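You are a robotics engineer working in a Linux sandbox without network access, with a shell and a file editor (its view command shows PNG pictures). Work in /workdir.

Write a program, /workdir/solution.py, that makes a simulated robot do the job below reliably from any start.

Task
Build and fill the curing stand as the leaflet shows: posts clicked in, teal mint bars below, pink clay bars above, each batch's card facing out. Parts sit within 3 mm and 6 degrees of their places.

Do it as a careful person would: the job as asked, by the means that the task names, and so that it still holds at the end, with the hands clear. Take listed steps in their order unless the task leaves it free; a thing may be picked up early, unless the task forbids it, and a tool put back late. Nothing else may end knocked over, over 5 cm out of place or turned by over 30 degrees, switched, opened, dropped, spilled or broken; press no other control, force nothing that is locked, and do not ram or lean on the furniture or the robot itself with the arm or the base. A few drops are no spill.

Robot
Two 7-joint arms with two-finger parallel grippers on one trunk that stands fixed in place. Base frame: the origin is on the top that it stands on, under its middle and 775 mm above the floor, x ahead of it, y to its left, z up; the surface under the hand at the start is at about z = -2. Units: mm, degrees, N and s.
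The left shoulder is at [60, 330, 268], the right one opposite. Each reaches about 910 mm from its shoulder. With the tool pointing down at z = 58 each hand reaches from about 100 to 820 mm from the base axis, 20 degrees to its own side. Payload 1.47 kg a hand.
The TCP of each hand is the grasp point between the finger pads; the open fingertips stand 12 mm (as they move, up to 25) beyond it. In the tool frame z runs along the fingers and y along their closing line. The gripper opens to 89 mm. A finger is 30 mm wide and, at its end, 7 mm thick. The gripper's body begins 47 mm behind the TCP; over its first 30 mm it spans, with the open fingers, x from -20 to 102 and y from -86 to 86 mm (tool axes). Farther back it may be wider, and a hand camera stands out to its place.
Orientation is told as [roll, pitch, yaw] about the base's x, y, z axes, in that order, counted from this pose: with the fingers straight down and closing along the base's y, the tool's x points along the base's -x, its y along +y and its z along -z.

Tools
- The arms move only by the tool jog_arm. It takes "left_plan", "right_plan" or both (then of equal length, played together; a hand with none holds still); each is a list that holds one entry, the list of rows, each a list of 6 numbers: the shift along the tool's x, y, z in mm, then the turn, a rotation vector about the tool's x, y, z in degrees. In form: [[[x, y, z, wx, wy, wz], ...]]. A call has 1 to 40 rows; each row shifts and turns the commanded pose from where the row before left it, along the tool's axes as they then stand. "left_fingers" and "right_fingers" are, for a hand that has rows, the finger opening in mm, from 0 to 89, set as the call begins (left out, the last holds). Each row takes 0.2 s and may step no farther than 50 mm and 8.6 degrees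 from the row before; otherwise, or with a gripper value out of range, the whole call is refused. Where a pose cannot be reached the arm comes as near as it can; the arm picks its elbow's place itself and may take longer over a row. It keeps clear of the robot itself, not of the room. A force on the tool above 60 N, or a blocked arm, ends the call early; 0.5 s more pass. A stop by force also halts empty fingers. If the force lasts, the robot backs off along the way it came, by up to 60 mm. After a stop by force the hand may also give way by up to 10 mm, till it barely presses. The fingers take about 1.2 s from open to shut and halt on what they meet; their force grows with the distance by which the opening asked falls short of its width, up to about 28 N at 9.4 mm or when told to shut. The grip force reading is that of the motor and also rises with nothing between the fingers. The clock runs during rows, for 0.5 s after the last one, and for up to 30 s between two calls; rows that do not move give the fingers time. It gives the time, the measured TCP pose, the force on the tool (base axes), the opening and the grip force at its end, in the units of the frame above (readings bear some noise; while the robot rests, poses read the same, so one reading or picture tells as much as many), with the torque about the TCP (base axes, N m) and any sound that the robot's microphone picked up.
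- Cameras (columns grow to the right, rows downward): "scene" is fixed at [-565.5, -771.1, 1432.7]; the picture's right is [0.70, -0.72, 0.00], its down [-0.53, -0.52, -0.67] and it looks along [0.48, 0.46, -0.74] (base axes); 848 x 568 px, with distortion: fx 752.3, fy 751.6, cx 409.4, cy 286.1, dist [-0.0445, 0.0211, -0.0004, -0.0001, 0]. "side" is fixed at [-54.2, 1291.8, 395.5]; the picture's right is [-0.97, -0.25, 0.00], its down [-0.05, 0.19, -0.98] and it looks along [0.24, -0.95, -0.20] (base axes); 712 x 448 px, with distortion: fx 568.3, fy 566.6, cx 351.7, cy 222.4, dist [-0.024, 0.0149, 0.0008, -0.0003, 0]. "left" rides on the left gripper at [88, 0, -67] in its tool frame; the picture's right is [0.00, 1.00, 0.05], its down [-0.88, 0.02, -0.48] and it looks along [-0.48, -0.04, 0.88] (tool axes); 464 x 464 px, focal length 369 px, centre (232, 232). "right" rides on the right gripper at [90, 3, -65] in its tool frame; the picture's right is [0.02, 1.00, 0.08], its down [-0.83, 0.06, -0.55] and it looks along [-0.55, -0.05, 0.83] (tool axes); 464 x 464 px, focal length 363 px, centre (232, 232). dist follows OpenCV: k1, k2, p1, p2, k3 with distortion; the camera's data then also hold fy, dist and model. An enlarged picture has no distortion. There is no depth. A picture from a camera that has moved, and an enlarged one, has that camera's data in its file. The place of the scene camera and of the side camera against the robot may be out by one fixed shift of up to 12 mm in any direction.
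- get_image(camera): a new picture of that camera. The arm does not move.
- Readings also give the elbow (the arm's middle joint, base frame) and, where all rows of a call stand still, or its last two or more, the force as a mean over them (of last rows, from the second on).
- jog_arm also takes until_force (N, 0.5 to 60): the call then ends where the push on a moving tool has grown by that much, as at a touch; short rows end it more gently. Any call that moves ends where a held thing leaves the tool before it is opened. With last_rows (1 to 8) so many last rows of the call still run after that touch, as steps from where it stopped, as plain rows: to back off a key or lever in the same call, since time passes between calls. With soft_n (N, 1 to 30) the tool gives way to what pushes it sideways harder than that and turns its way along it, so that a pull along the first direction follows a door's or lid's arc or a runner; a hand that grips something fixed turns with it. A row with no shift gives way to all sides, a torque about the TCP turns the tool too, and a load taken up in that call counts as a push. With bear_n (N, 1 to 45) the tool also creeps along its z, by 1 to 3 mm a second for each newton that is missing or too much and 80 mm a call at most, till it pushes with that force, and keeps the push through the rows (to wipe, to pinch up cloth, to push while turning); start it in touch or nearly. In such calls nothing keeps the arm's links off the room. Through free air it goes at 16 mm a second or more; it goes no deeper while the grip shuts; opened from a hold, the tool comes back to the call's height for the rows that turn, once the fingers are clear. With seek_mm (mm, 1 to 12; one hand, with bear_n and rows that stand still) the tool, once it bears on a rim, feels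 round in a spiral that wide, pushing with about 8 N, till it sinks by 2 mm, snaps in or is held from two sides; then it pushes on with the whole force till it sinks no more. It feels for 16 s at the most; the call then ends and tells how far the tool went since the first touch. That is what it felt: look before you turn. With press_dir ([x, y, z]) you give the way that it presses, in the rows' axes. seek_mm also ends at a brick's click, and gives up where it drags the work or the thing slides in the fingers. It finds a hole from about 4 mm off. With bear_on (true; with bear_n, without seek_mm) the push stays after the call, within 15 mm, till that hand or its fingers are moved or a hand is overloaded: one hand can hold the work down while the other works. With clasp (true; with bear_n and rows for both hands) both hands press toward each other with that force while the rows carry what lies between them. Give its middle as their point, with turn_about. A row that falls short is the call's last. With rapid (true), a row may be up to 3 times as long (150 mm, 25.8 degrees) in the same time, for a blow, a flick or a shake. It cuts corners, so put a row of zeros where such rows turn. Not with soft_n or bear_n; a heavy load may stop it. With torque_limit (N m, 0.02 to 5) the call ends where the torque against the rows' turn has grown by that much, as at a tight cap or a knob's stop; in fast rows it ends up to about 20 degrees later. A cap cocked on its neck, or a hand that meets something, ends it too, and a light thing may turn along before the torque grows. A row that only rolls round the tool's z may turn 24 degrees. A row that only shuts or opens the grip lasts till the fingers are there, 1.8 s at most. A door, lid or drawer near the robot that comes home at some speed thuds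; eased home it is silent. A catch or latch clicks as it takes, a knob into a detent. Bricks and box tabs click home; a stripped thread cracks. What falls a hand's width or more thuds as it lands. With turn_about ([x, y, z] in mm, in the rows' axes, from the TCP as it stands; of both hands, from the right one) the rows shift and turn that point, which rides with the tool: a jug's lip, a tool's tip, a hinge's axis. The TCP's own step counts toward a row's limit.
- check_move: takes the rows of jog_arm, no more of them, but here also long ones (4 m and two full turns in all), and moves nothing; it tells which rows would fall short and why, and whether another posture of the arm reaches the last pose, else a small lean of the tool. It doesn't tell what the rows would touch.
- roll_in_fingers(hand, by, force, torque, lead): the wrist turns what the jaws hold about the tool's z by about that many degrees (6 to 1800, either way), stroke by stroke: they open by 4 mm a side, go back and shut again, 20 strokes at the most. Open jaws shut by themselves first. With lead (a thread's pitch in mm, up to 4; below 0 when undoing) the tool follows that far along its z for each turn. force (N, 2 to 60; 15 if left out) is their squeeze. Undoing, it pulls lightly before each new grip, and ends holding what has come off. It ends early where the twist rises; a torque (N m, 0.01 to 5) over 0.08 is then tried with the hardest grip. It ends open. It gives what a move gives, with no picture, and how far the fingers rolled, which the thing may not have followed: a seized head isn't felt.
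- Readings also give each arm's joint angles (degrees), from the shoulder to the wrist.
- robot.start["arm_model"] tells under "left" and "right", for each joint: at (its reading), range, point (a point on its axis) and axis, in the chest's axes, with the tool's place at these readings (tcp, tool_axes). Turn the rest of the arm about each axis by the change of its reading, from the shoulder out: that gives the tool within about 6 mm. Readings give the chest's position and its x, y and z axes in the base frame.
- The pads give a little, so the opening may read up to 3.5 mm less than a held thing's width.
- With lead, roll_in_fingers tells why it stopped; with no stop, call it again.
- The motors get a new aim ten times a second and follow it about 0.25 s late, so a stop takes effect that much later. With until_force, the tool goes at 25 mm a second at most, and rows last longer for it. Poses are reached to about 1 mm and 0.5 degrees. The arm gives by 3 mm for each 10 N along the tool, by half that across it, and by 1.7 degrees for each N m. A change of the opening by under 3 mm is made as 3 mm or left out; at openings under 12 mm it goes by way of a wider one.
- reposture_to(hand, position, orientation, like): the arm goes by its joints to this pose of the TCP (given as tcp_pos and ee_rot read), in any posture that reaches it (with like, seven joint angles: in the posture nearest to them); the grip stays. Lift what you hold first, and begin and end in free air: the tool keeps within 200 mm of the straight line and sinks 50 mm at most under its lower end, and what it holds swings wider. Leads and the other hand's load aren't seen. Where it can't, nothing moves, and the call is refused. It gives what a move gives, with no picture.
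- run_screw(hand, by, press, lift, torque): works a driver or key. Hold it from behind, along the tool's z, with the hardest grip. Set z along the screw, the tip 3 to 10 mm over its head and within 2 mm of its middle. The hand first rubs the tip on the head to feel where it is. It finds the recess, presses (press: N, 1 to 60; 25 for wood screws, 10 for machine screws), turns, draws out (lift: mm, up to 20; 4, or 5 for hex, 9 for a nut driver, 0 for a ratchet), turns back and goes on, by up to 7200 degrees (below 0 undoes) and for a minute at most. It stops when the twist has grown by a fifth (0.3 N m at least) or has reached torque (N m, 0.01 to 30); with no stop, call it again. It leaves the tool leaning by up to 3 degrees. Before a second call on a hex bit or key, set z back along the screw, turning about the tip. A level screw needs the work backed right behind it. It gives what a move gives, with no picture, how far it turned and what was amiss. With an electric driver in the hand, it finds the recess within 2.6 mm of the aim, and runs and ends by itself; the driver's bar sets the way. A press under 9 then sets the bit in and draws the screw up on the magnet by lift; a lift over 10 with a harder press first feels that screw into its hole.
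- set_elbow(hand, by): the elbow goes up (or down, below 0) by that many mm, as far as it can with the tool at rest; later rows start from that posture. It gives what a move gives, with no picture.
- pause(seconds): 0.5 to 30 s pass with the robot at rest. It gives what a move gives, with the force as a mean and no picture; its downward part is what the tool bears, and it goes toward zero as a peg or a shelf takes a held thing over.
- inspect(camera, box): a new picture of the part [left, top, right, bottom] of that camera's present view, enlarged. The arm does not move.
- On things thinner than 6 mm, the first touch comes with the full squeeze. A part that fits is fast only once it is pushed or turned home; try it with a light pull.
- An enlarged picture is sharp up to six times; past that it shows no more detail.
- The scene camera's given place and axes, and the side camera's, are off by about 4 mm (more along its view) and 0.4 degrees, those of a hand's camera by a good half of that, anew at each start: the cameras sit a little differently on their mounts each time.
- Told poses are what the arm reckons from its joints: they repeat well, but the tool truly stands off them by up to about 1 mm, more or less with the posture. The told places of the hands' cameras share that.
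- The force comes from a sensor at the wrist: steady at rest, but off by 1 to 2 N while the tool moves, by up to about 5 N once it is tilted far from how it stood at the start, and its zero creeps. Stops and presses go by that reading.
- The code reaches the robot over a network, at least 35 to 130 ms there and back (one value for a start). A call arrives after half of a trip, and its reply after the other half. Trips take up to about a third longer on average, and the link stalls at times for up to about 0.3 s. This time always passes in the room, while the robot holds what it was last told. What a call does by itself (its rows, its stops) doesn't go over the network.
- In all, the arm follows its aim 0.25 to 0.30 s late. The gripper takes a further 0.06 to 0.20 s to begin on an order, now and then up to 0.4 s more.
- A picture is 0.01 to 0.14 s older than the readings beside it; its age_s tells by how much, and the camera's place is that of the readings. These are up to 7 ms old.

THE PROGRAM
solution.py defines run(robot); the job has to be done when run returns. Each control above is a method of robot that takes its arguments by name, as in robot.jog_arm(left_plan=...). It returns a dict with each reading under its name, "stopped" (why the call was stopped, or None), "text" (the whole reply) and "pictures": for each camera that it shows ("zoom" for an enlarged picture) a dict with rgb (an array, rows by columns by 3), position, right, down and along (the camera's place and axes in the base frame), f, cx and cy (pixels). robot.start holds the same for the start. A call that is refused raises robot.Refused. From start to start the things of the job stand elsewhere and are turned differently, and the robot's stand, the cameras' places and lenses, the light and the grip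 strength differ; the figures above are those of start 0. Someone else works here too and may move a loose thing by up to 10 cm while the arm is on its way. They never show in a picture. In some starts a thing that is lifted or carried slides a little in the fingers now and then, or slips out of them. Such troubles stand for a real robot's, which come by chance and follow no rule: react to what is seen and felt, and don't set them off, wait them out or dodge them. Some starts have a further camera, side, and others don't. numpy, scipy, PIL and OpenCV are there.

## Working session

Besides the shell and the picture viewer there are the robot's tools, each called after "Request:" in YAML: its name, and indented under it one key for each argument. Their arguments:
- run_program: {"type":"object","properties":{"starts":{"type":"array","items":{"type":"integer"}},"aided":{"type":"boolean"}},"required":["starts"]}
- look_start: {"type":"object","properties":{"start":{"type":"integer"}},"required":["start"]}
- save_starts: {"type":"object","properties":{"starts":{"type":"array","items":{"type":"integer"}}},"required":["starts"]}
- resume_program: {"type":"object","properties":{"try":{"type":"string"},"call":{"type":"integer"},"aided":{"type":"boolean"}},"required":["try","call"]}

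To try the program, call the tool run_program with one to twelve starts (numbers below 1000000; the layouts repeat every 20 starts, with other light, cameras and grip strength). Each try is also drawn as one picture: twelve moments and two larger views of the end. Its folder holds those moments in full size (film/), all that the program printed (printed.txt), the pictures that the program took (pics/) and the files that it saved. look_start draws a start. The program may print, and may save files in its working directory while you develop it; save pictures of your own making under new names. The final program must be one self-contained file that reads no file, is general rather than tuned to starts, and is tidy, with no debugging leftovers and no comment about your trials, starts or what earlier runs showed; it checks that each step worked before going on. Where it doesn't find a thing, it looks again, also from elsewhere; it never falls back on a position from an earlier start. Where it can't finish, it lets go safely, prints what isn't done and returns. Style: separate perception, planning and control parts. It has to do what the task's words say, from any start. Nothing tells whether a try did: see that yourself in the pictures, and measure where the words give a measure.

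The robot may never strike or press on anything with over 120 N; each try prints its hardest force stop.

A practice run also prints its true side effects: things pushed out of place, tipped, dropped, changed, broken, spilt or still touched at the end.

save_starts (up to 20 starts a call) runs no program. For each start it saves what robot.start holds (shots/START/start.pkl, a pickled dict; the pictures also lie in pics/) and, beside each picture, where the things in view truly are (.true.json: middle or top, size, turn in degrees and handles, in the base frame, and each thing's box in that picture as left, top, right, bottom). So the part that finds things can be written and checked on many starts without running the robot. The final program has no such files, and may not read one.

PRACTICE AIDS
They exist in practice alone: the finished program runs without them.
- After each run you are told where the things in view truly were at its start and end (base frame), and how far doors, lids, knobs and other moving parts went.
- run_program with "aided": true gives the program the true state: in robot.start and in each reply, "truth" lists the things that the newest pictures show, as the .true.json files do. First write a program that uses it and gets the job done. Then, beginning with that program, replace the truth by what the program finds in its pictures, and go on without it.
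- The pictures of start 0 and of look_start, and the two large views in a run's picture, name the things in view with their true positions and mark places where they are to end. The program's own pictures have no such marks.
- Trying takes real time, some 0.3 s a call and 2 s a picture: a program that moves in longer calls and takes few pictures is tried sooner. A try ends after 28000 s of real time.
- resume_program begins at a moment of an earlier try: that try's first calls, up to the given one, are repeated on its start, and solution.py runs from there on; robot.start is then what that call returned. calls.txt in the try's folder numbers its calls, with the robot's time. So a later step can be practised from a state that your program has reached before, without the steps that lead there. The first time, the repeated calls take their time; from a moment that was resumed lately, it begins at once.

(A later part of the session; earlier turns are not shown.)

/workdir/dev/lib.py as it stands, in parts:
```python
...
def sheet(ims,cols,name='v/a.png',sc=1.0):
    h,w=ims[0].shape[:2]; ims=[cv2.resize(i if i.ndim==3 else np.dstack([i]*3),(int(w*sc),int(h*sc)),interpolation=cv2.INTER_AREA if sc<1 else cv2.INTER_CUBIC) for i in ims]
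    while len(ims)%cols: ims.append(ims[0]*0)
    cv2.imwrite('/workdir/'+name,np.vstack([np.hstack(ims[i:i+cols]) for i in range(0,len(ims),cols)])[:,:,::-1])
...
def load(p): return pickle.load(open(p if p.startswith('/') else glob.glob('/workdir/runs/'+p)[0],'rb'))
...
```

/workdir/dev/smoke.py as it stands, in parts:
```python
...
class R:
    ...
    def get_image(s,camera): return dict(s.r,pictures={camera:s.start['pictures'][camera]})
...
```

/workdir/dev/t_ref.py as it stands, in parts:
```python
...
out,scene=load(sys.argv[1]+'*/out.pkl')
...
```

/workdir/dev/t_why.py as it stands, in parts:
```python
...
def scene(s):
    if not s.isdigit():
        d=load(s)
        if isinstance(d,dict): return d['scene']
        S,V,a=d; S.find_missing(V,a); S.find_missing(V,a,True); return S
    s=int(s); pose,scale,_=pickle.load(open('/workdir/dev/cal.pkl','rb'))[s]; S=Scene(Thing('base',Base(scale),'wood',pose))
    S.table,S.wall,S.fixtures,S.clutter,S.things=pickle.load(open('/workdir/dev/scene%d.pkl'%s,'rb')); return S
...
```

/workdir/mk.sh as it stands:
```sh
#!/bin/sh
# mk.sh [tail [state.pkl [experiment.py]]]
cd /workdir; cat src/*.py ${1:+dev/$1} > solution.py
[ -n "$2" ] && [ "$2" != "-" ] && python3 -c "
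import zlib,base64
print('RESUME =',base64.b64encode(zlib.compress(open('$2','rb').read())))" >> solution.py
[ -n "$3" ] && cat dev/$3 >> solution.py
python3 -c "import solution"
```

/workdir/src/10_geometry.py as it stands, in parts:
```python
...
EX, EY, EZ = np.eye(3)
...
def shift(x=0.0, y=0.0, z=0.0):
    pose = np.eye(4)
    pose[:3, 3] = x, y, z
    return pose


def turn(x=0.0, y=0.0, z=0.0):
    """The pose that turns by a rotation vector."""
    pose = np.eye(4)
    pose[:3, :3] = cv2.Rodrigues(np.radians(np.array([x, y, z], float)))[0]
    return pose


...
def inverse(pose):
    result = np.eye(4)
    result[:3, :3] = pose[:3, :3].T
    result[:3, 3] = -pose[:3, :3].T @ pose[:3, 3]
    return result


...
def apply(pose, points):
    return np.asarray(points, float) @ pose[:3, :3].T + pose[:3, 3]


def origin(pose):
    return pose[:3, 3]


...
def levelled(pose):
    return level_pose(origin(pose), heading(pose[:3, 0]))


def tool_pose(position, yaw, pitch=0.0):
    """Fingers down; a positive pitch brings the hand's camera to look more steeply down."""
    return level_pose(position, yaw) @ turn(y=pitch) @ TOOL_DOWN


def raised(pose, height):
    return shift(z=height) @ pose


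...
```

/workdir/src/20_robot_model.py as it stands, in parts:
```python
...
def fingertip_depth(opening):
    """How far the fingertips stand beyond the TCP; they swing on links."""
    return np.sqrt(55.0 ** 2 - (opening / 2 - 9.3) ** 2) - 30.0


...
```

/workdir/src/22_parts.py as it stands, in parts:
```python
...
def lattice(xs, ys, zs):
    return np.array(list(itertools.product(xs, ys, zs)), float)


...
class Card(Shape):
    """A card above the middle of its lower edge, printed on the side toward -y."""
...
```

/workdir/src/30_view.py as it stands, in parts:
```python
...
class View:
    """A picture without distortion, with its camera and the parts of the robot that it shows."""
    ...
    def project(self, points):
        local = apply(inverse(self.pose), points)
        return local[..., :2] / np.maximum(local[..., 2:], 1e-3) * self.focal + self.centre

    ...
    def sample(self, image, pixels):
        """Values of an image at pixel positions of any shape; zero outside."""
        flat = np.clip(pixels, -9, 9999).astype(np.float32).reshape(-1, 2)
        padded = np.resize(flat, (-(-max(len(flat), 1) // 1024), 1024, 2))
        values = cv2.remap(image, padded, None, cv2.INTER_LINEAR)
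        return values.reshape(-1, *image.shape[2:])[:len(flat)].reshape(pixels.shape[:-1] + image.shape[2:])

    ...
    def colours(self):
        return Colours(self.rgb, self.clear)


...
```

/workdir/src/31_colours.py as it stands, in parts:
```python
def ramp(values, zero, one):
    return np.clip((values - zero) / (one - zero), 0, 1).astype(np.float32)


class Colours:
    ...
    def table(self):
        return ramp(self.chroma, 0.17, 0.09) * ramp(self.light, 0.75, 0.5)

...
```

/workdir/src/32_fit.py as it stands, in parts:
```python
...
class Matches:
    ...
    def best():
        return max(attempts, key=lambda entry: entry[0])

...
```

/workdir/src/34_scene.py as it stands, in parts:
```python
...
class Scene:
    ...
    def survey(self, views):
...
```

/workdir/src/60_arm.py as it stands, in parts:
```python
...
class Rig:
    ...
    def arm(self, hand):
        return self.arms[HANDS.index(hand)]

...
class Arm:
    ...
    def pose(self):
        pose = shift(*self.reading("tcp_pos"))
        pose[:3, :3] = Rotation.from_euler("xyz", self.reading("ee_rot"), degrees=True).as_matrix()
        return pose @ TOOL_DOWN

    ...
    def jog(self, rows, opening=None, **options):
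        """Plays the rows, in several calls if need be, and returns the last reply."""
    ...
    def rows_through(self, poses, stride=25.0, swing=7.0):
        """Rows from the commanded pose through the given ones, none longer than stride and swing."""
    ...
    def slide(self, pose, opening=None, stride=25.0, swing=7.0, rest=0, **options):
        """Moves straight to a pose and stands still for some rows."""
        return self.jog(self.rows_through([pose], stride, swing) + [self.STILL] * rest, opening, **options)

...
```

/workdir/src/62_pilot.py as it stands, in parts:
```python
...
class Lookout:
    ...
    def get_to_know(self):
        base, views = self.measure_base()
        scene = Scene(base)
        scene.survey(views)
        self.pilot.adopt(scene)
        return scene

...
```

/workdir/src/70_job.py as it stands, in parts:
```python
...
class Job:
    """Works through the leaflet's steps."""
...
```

Request:
resume_program:
  try: "027_start5"
  call: 202
  aided: true

```text
start 5: the program ran to its end; ended at 411 s after 50 calls; force stops 0; side effects: the hand isn't clear of cs post3; cs card mint was dropped, not set down; picture: runs/028_start5/film.png
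truly, at the start (base frame, mm): upper shelf middle [272.0, 179.0, 9.0], turned -96.0 degrees; mint soap bar middle [156.0, 190.0, 25.0], turned 142.0 degrees; mint soap bar middle [561.0, 589.0, 25.0], turned 13.0 degrees; mint soap bar middle [264.0, -59.0, 25.0], turned -109.0 degrees; mint soap bar middle [384.0, 437.0, 25.0], turned 138.0 degrees; mint soap bar middle [361.0, -120.0, 25.0], turned 89.0 degrees; mint soap bar middle [101.0, -28.0, 25.0], turned -54.0 degrees; mint card middle [440.0, 574.0, 23.0], turned -92.0 degrees; clay soap bar middle [193.0, 386.0, 25.0], turned 73.0 degrees; clay soap bar middle [340.0, 683.0, 25.0], turned -58.0 degrees; clay soap bar middle [356.0, 555.0, 25.0], turned -116.0 degrees; clay soap bar middle [318.0, -243.0, 25.0], turned -114.0 degrees; clay soap bar middle [122.0, -106.0, 25.0], turned 23.0 degrees; clay soap bar middle [211.0, -289.0, 25.0], turned 157.0 degrees; clay card middle [408.0, -192.0, 23.0], turned -92.0 degrees; shelf post middle [477.0, 425.0, 58.0], turned -92.0 degrees
truly, at the end (base frame, mm): upper shelf middle [272.0, 179.0, 9.0], turned -96.0 degrees; mint soap bar middle [156.0, 190.0, 25.0], turned 142.0 degrees; mint soap bar middle [561.0, 589.0, 25.0], turned 13.0 degrees; mint soap bar middle [264.0, -59.0, 25.0], turned -109.0 degrees; mint soap bar middle [384.0, 437.0, 25.0], turned 138.0 degrees; mint soap bar middle [361.0, -120.0, 25.0], turned 89.0 degrees; mint soap bar middle [101.0, -28.0, 25.0], turned -54.0 degrees; mint card middle [411.0, 534.0, 1.0], turned -89.0 degrees; clay soap bar middle [193.0, 386.0, 25.0], turned 73.0 degrees; clay soap bar middle [340.0, 683.0, 25.0], turned -58.0 degrees; clay soap bar middle [356.0, 555.0, 25.0], turned -116.0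 degrees; clay soap bar middle [318.0, -243.0, 25.0], turned -114.0 degrees; clay soap bar middle [122.0, -106.0, 25.0], turned 23.0 degrees; clay soap bar middle [211.0, -289.0, 25.0], turned 157.0 degrees; clay card middle [381.0, -189.0, 1.0], turned -92.0 degrees; shelf post middle [477.0, 425.0, 58.0], turned -92.0 degrees
```

```bash
cd /workdir && grep -E "^X|touch|Error|!!" runs/028_*/printed.txt | cut -c1-220
```

```text
X before [(array([-11.2, -45.9,   1.7]), -90.0, 90)]
   touch experiment rest [-0.  -0.6  5.4] F [0.5 0.1 1. ] w 30.4
X touched [0.5 0.1 1. ] [(array([-11.2, -45.9,   1.7]), -90.0, 90)]
X dragged [ 22.8 -12.9  -0. ] -2.7742554180046852 -92.30916542508098 [-0.1 -0.1  0.   0.   0.2 -0.1] [-0.2 -0.1  1.3] [(array([ -1.1, -23.4,   1.7]), -92.0, 90)]
X up [(array([ -1.1, -23.4,   1.7]), -92.0, 90)]
X far -42.669163454532566 38.577360347129705 [-1.3 -3.9  1.4 90.   0.3  0.3]
   touch experiment rest [ 0.  -0.5  6.3] F [0.  0.4 1.6] w 86.5
X down 198 [  0.5 -46.1   1.2] F [-0.4 -0.   1.6] w 86.5 [(array([ -1.1, -23.4,   1.7]), -92.0, 90)]
X pushed 200 [  0.2 -40.6   1.5] F [0.4 0.1 0.3] w 86.5 [(array([ -1.2, -20.4,   1.7]), -92.0, 90)]
X bear 202 [  0.3 -38.6   1.3] F [-0.7 -3.1  1.4] w 87.1 [(array([ -1.3, -19.4,   1.7]), -92.0, 90)]
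X arc 204 [-0.1 17.2 36. ] F [-0.4  0.1  0. ] w 86.5 [(array([ -1.3, -19.4,   1.7]), -92.0, 90)]
```

```bash
cd /workdir && tail -8 runs/028_start5/calls.txt | cut -c1-100; cat > dev/x_flip2.py <<'E'
def experiment(robot):
    job = Job(robot); job.scene = scene = job.lookout.get_to_know(); pilot = job.pilot
    name = 'clay card'; arm = job.rig.arm('left') if job.rig.arm('left').opening < 88 else job.rig.arm('right')
    def tr():
        t = robot.get_image(camera=arm.hand).get('truth'); return [(apply(inverse(wall), x['centre']), x['yaw'], x['tilt']) for x in t if x['name'] == name]
    block = scene.clutter[-1]; H = Card.HEIGHT * scene.scale[2]
    wall = levelled(block.pose) @ shift(0, -block.size[1] / 2, scene.floor - origin(block.pose)[2])
    def rep(s): print('X', s, apply(inverse(wall), origin(arm.pose)) - [0, arm.opening / 2, fingertip_depth(arm.opening)], 'F', arm.force @ wall[:3, :3], 'w', arm.opening, tr())
    y = wall[:3, 1]; rep('start')
    for i in range(14):
        f = -arm.force @ y
        arm.slide(shift(*np.clip(0.25 * (4 - f), -0.7, 0.7) * y + (0.7 if f > 2 else 0) * EZ) @ arm.aim); rep(i)
E
./mk.sh tail_log.py runs/025_start5/state0156.pkl x_flip2.py
```

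```text
245 399.6 s get_image
246 401.2 s jog_arm
247 401.3 s get_image
248 403.0 s jog_arm
249 403.2 s get_image
250 410.9 s jog_arm
251 411.1 s get_image
252 411.2 s get_image
```

Request:
resume_program:
  try: "028_start5"
  call: 248
  aided: true

```text
start 5: the program ran to its end; ended at 419 s after 32 calls; force stops 0; side effects: the hand isn't clear of cs card clay; cs card mint was dropped, not set down; picture: runs/029_start5/film.png
truly, at the start (base frame, mm): upper shelf middle [272.0, 179.0, 9.0], turned -96.0 degrees; mint soap bar middle [156.0, 190.0, 25.0], turned 142.0 degrees; mint soap bar middle [561.0, 589.0, 25.0], turned 13.0 degrees; mint soap bar middle [264.0, -59.0, 25.0], turned -109.0 degrees; mint soap bar middle [384.0, 437.0, 25.0], turned 138.0 degrees; mint soap bar middle [361.0, -120.0, 25.0], turned 89.0 degrees; mint soap bar middle [101.0, -28.0, 25.0], turned -54.0 degrees; mint card middle [440.0, 574.0, 23.0], turned -92.0 degrees; clay soap bar middle [193.0, 386.0, 25.0], turned 73.0 degrees; clay soap bar middle [340.0, 683.0, 25.0], turned -58.0 degrees; clay soap bar middle [356.0, 555.0, 25.0], turned -116.0 degrees; clay soap bar middle [318.0, -243.0, 25.0], turned -114.0 degrees; clay soap bar middle [122.0, -106.0, 25.0], turned 23.0 degrees; clay soap bar middle [211.0, -289.0, 25.0], turned 157.0 degrees; clay card middle [408.0, -192.0, 23.0], turned -92.0 degrees; shelf post middle [477.0, 425.0, 58.0], turned -92.0 degrees
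truly, at the end (base frame, mm): upper shelf middle [272.0, 179.0, 9.0], turned -96.0 degrees; mint soap bar middle [156.0, 190.0, 25.0], turned 142.0 degrees; mint soap bar middle [561.0, 589.0, 25.0], turned 13.0 degrees; mint soap bar middle [264.0, -59.0, 25.0], turned -109.0 degrees; mint soap bar middle [384.0, 437.0, 25.0], turned 138.0 degrees; mint soap bar middle [361.0, -120.0, 25.0], turned 89.0 degrees; mint soap bar middle [101.0, -28.0, 25.0], turned -54.0 degrees; mint card middle [411.0, 534.0, 1.0], turned -89.0 degrees; clay soap bar middle [193.0, 386.0, 25.0], turned 73.0 degrees; clay soap bar middle [340.0, 683.0, 25.0], turned -58.0 degrees; clay soap bar middle [356.0, 555.0, 25.0], turned -116.0 degrees; clay soap bar middle [318.0, -243.0, 25.0], turned -114.0 degrees; clay soap bar middle [122.0, -106.0, 25.0], turned 23.0 degrees; clay soap bar middle [211.0, -289.0, 25.0], turned 157.0 degrees; clay card middle [381.0, -189.0, 1.0], turned -92.0 degrees; shelf post middle [477.0, 425.0, 58.0], turned -92.0 degrees
```

```bash
cd /workdir && grep -E "^X|touch|Error|!!" runs/029_*/printed.txt | cut -c1-220
```

```text
X start [  0.3 -38.7   1.4] F [-0.7 -3.1  1.4] w 87.1 [(array([ -1.3, -19.4,   1.7]), -92.0, 90)]
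X 0 [  0.3 -38.7   1.4] F [-0.5 -3.5  0.7] w 87.1 [(array([ -1.3, -19.4,   1.7]), -92.0, 90)]
X 1 [  0.2 -38.9   2.2] F [-0.3 -3.4  0.5] w 87.1 [(array([ -1.3, -19.4,   1.7]), -92.0, 89)]
X 2 [  0.2 -38.9   2.3] F [-0.2 -3.3  0.3] w 87.1 [(array([ -1.3, -19.4,   1.7]), -92.0, 89)]
X 3 [  0.3 -38.4   2.8] F [-1.4 -4.4  0.5] w 87.1 [(array([ -1.3, -19.4,   1.7]), -92.0, 88)]
X 4 [  0.3 -38.7   3.2] F [-1.6 -4.7  0.6] w 87.7 [(array([ -1.3, -19.4,   1.7]), -92.0, 88)]
X 5 [ -0.4 -35.    5.9] F [0.1 0.9 0.4] w 86.5 [(array([ -1.3, -19.4,   1.7]), -92.0, 90)]
X 6 [  0.4 -34.5   5.4] F [-0.   0.3  0.3] w 86.5 [(array([ -1.3, -19.4,   1.7]), -92.0, 90)]
X 7 [ -0.7 -33.9   5.4] F [-0.1  0.6  0.2] w 86.5 [(array([ -1.3, -19.4,   1.7]), -92.0, 90)]
X 8 [  0.2 -33.    5.6] F [-0.3  0.5  0.2] w 86.5 [(array([ -1.3, -19.4,   1.7]), -92.0, 90)]
X 9 [  0.1 -33.1   5.6] F [-0.1  0.4  0.1] w 86.5 [(array([ -1.3, -19.4,   1.7]), -92.0, 90)]
X 10 [ -0.3 -31.7   5.4] F [-0.1  0.3  0.2] w 86.5 [(array([ -1.3, -19.4,   1.7]), -92.0, 90)]
X 11 [  0.3 -30.8   5.4] F [-0.2  0.2  0.5] w 86.5 [(array([ -1.3, -19.4,   1.7]), -92.0, 90)]
X 12 [  0.3 -30.9   5.4] F [-0.1  0.1  0.4] w 86.5 [(array([ -1.3, -19.4,   1.7]), -92.0, 90)]
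X 13 [ -0.1 -29.3   5.4] F [-0.2  0.4  0.1] w 86.5 [(array([ -1.3, -19.4,   1.7]), -92.0, 90)]
```

```bash
cd /workdir && python3 - <<'E'
s=open('dev/x_flip2.py').read()
s=s[:s.index("    for i in range(14)")]+'''    yaw = 0 if arm.pose[:3, 1] @ y > 0 else 180; O = 86
    for roll, pitch, pre, da in [(1,0,0.7,2),(1,0,1.5,2),(1,0,1.5,6),(1,0,3,6),(4,0,0.7,2),(4,0,2,4),(8,0,1,2),(8,0,2,4),(1,12,1,2),(4,12,2,4)]:
        arm.slide(raised(arm.aim, 20))
        tool = wall @ shift(0, -H - 6, 0) @ turn(x=roll) @ tool_pose([0, 0, 0], yaw, pitch) @ shift(0, O / 2 * (1 if yaw == 0 else -1), -fingertip_depth(O))
        arm.slide(raised(tool, 35)); arm.slide(raised(tool, 10), stride=8); arm.slide(raised(tool, -6), stride=1, until_force=3); z = apply(inverse(wall), origin(arm.pose))[2] - apply(inverse(wall), origin(tool))[2]
        arm.slide(shift(*(6 + pre) * y) @ arm.aim, stride=1.5); F = arm.force @ wall[:3, :3]
        start = arm.aim; out = []
        for a0, a1 in ((0, 12), (12, 30), (30, 66)):
            arc = [shift(*H * (1 - np.cos(a)) * y + H * np.sin(a) * EZ) @ start for a in np.radians(np.arange(a0 + da, a1 + 1, da))]
            arm.jog(arm.rows_through(arc)); t = tr(); out.append((t[0][2] if t else None, round(float(-arm.force @ y), 1)))
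            if t and t[0][2] == 90: break
        print('X', roll, pitch, pre, da, 'z %.1f' % z, F, out, t)
'''
open('dev/x_flip2.py','w').write(s)
E
./mk.sh tail_log.py runs/025_start5/state0156.pkl x_flip2.py
```

```text
(no output)
```

Request:
resume_program:
  try: "028_start5"
  call: 248
  aided: true

```text
start 5: the program ran to its end; ended at 524 s after 88 calls; force stops 0; side effects: the hand isn't clear of cs card clay; cs card mint was dropped, not set down; picture: runs/030_start5/film.png
truly, at the start (base frame, mm): upper shelf middle [272.0, 179.0, 9.0], turned -96.0 degrees; mint soap bar middle [156.0, 190.0, 25.0], turned 142.0 degrees; mint soap bar middle [561.0, 589.0, 25.0], turned 13.0 degrees; mint soap bar middle [264.0, -59.0, 25.0], turned -109.0 degrees; mint soap bar middle [384.0, 437.0, 25.0], turned 138.0 degrees; mint soap bar middle [361.0, -120.0, 25.0], turned 89.0 degrees; mint soap bar middle [101.0, -28.0, 25.0], turned -54.0 degrees; mint card middle [440.0, 574.0, 23.0], turned -92.0 degrees; clay soap bar middle [193.0, 386.0, 25.0], turned 73.0 degrees; clay soap bar middle [340.0, 683.0, 25.0], turned -58.0 degrees; clay soap bar middle [356.0, 555.0, 25.0], turned -116.0 degrees; clay soap bar middle [318.0, -243.0, 25.0], turned -114.0 degrees; clay soap bar middle [122.0, -106.0, 25.0], turned 23.0 degrees; clay soap bar middle [211.0, -289.0, 25.0], turned 157.0 degrees; clay card middle [408.0, -192.0, 23.0], turned -92.0 degrees; shelf post middle [477.0, 425.0, 58.0], turned -92.0 degrees
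truly, at the end (base frame, mm): upper shelf middle [272.0, 179.0, 9.0], turned -96.0 degrees; mint soap bar middle [156.0, 190.0, 25.0], turned 142.0 degrees; mint soap bar middle [561.0, 589.0, 25.0], turned 13.0 degrees; mint soap bar middle [264.0, -59.0, 25.0], turned -109.0 degrees; mint soap bar middle [384.0, 437.0, 25.0], turned 138.0 degrees; mint soap bar middle [361.0, -120.0, 25.0], turned 89.0 degrees; mint soap bar middle [101.0, -28.0, 25.0], turned -54.0 degrees; mint card middle [411.0, 534.0, 1.0], turned -89.0 degrees; clay soap bar middle [193.0, 386.0, 25.0], turned 73.0 degrees; clay soap bar middle [340.0, 683.0, 25.0], turned -58.0 degrees; clay soap bar middle [356.0, 555.0, 25.0], turned -116.0 degrees; clay soap bar middle [318.0, -243.0, 25.0], turned -114.0 degrees; clay soap bar middle [122.0, -106.0, 25.0], turned 23.0 degrees; clay soap bar middle [211.0, -289.0, 25.0], turned 157.0 degrees; clay card middle [380.0, -188.0, 1.0], turned -92.0 degrees; shelf post middle [477.0, 425.0, 58.0], turned -92.0 degrees
```

```bash
cd /workdir && grep -E "^X|Error|!!" runs/030_*/printed.txt | cut -c1-220
```

```text
X start [  0.3 -38.7   1.4] F [-0.7 -3.1  1.4] w 87.1 [(array([ -1.3, -19.4,   1.7]), -92.0, 90)]
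X 1 0 0.7 2 z 0.6 [-1.1 -3.6  1.8] [(80, 3.3), (90, -0.3)] [(array([ -1.3, -19.4,   1.7]), -92.0, 90)]
X 1 0 1.5 2 z 0.8 [-0.5 -1.9  1.4] [(90, 0.2)] [(array([ -1.3, -19.4,   1.7]), -92.0, 90)]
X 1 0 1.5 6 z 0.7 [-0.4 -2.1  0.9] [(90, -0.6)] [(array([ -1.3, -19.4,   1.7]), -92.0, 90)]
X 1 0 3 6 z 0.6 [-1.3 -3.4  2. ] [(79, 3.4), (90, -0.4)] [(array([ -0.2, -20.4,   1.7]), -92.0, 90)]
X 4 0 0.7 2 z 1.1 [-0.1 -0.   0.9] [(90, -0.2)] [(array([ -1.3, -19.4,   1.7]), -92.0, 90)]
X 4 0 2 4 z 0.8 [-0.6 -1.7  0.7] [(77, 1.9), (90, -0.5)] [(array([ -1.3, -19.4,   1.7]), -92.0, 90)]
X 8 0 1 2 z 1.0 [-0.2 -0.6  0.9] [(90, -0.3)] [(array([ -1.3, -19.4,   1.7]), -92.0, 90)]
X 8 0 2 4 z 1.2 [ 0.3 -1.9  0.7] [(80, 1.9), (90, -0.3)] [(array([ -2.3, -19.5,   1.7]), -92.0, 90)]
X 1 12 1 2 z 3.7 [-0.3 -1.7  0.2] [(77, 1.4), (58, 1.5), (90, -0.1)] [(array([ -2.2, -21.5,   1.7]), -92.0, 90)]
X 4 12 2 4 z 3.8 [ 0.1 -2.4  0.8] [(78, 2.5), (90, -0.2)] [(array([ -2.2, -20.5,   1.7]), -92.0, 90)]
```

```bash
cd /workdir && cat > dev/t_edge2.py <<'E'
exec(open('/workdir/dev/lib.py').read())
np.set_printoptions(precision=1)
fs={int(f.split('start')[1].split('/')[0]):f for f in sorted(glob.glob('/workdir/runs/0[12]*/survey.pkl'))}
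ims=[]
for s,f in sorted(fs.items()):
    if s>19: continue
    S,V,_=load(f); o='%d'%s
    st=pickle.load(open('/workdir/shots/%d/start.pkl'%s,'rb')); W=[View(st['pictures'][c],[]) for c in ('scene','side') if c in st['pictures']]
    for side in (0,180):
        fr=S.table.pose@turn(z=side)@shift(S.table.size[0]/2,0,20); best=[]
        ys=np.arange(-50,300,10.)*(1 if side==0 else -1)
        G=[(v,ramp(v.colours.red,-0.02,-0.12)*v.clear) for v in V+W+W]
        for z in range(-80,81,4):
            xs=np.arange(10,400,2.); P=apply(fr,lattice(xs,ys,[z]))
            sc=0
            for v,g in G:
                a=v.sample(g,v.project(P)).reshape(len(xs),-1); sc=sc+np.clip(a[2:]-a[:-2],0,1).sum(1)
            best.append((sc.max(),xs[1:-1][sc.argmax()],z))
        o+='  gap %d dz %d'%max(best)[1:]
    print(o)
    if s in (1,3,4,9,13,16): ims.append(W[0].rgb)
sheet(ims,3,sc=.55)
E
python3 dev/t_edge2.py
```

```text
0  gap 122 dz -80  gap 30 dz -52
2  gap 42 dz -52  gap 84 dz -52
3  gap 32 dz -24  gap 84 dz -36
4  gap 36 dz -40  gap 16 dz -32
5  gap 40 dz -24  gap 36 dz -24
6  gap 40 dz -4  gap 36 dz 4
7  gap 48 dz -36  gap 40 dz -20
9  gap 46 dz -36  gap 38 dz -20
10  gap 44 dz -80  gap 42 dz -80
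11  gap 48 dz -52  gap 20 dz -44
12  gap 38 dz -64  gap 34 dz -48
13  gap 36 dz -20  gap 138 dz -40
14  gap 38 dz -24  gap 38 dz -28
15  gap 38 dz -60  gap 26 dz -44
16  gap 42 dz -28  gap 32 dz -8
17  gap 48 dz -24  gap 84 dz -20
18  gap 42 dz -32  gap 86 dz -40
19  gap 42 dz -4  gap 88 dz -12
```

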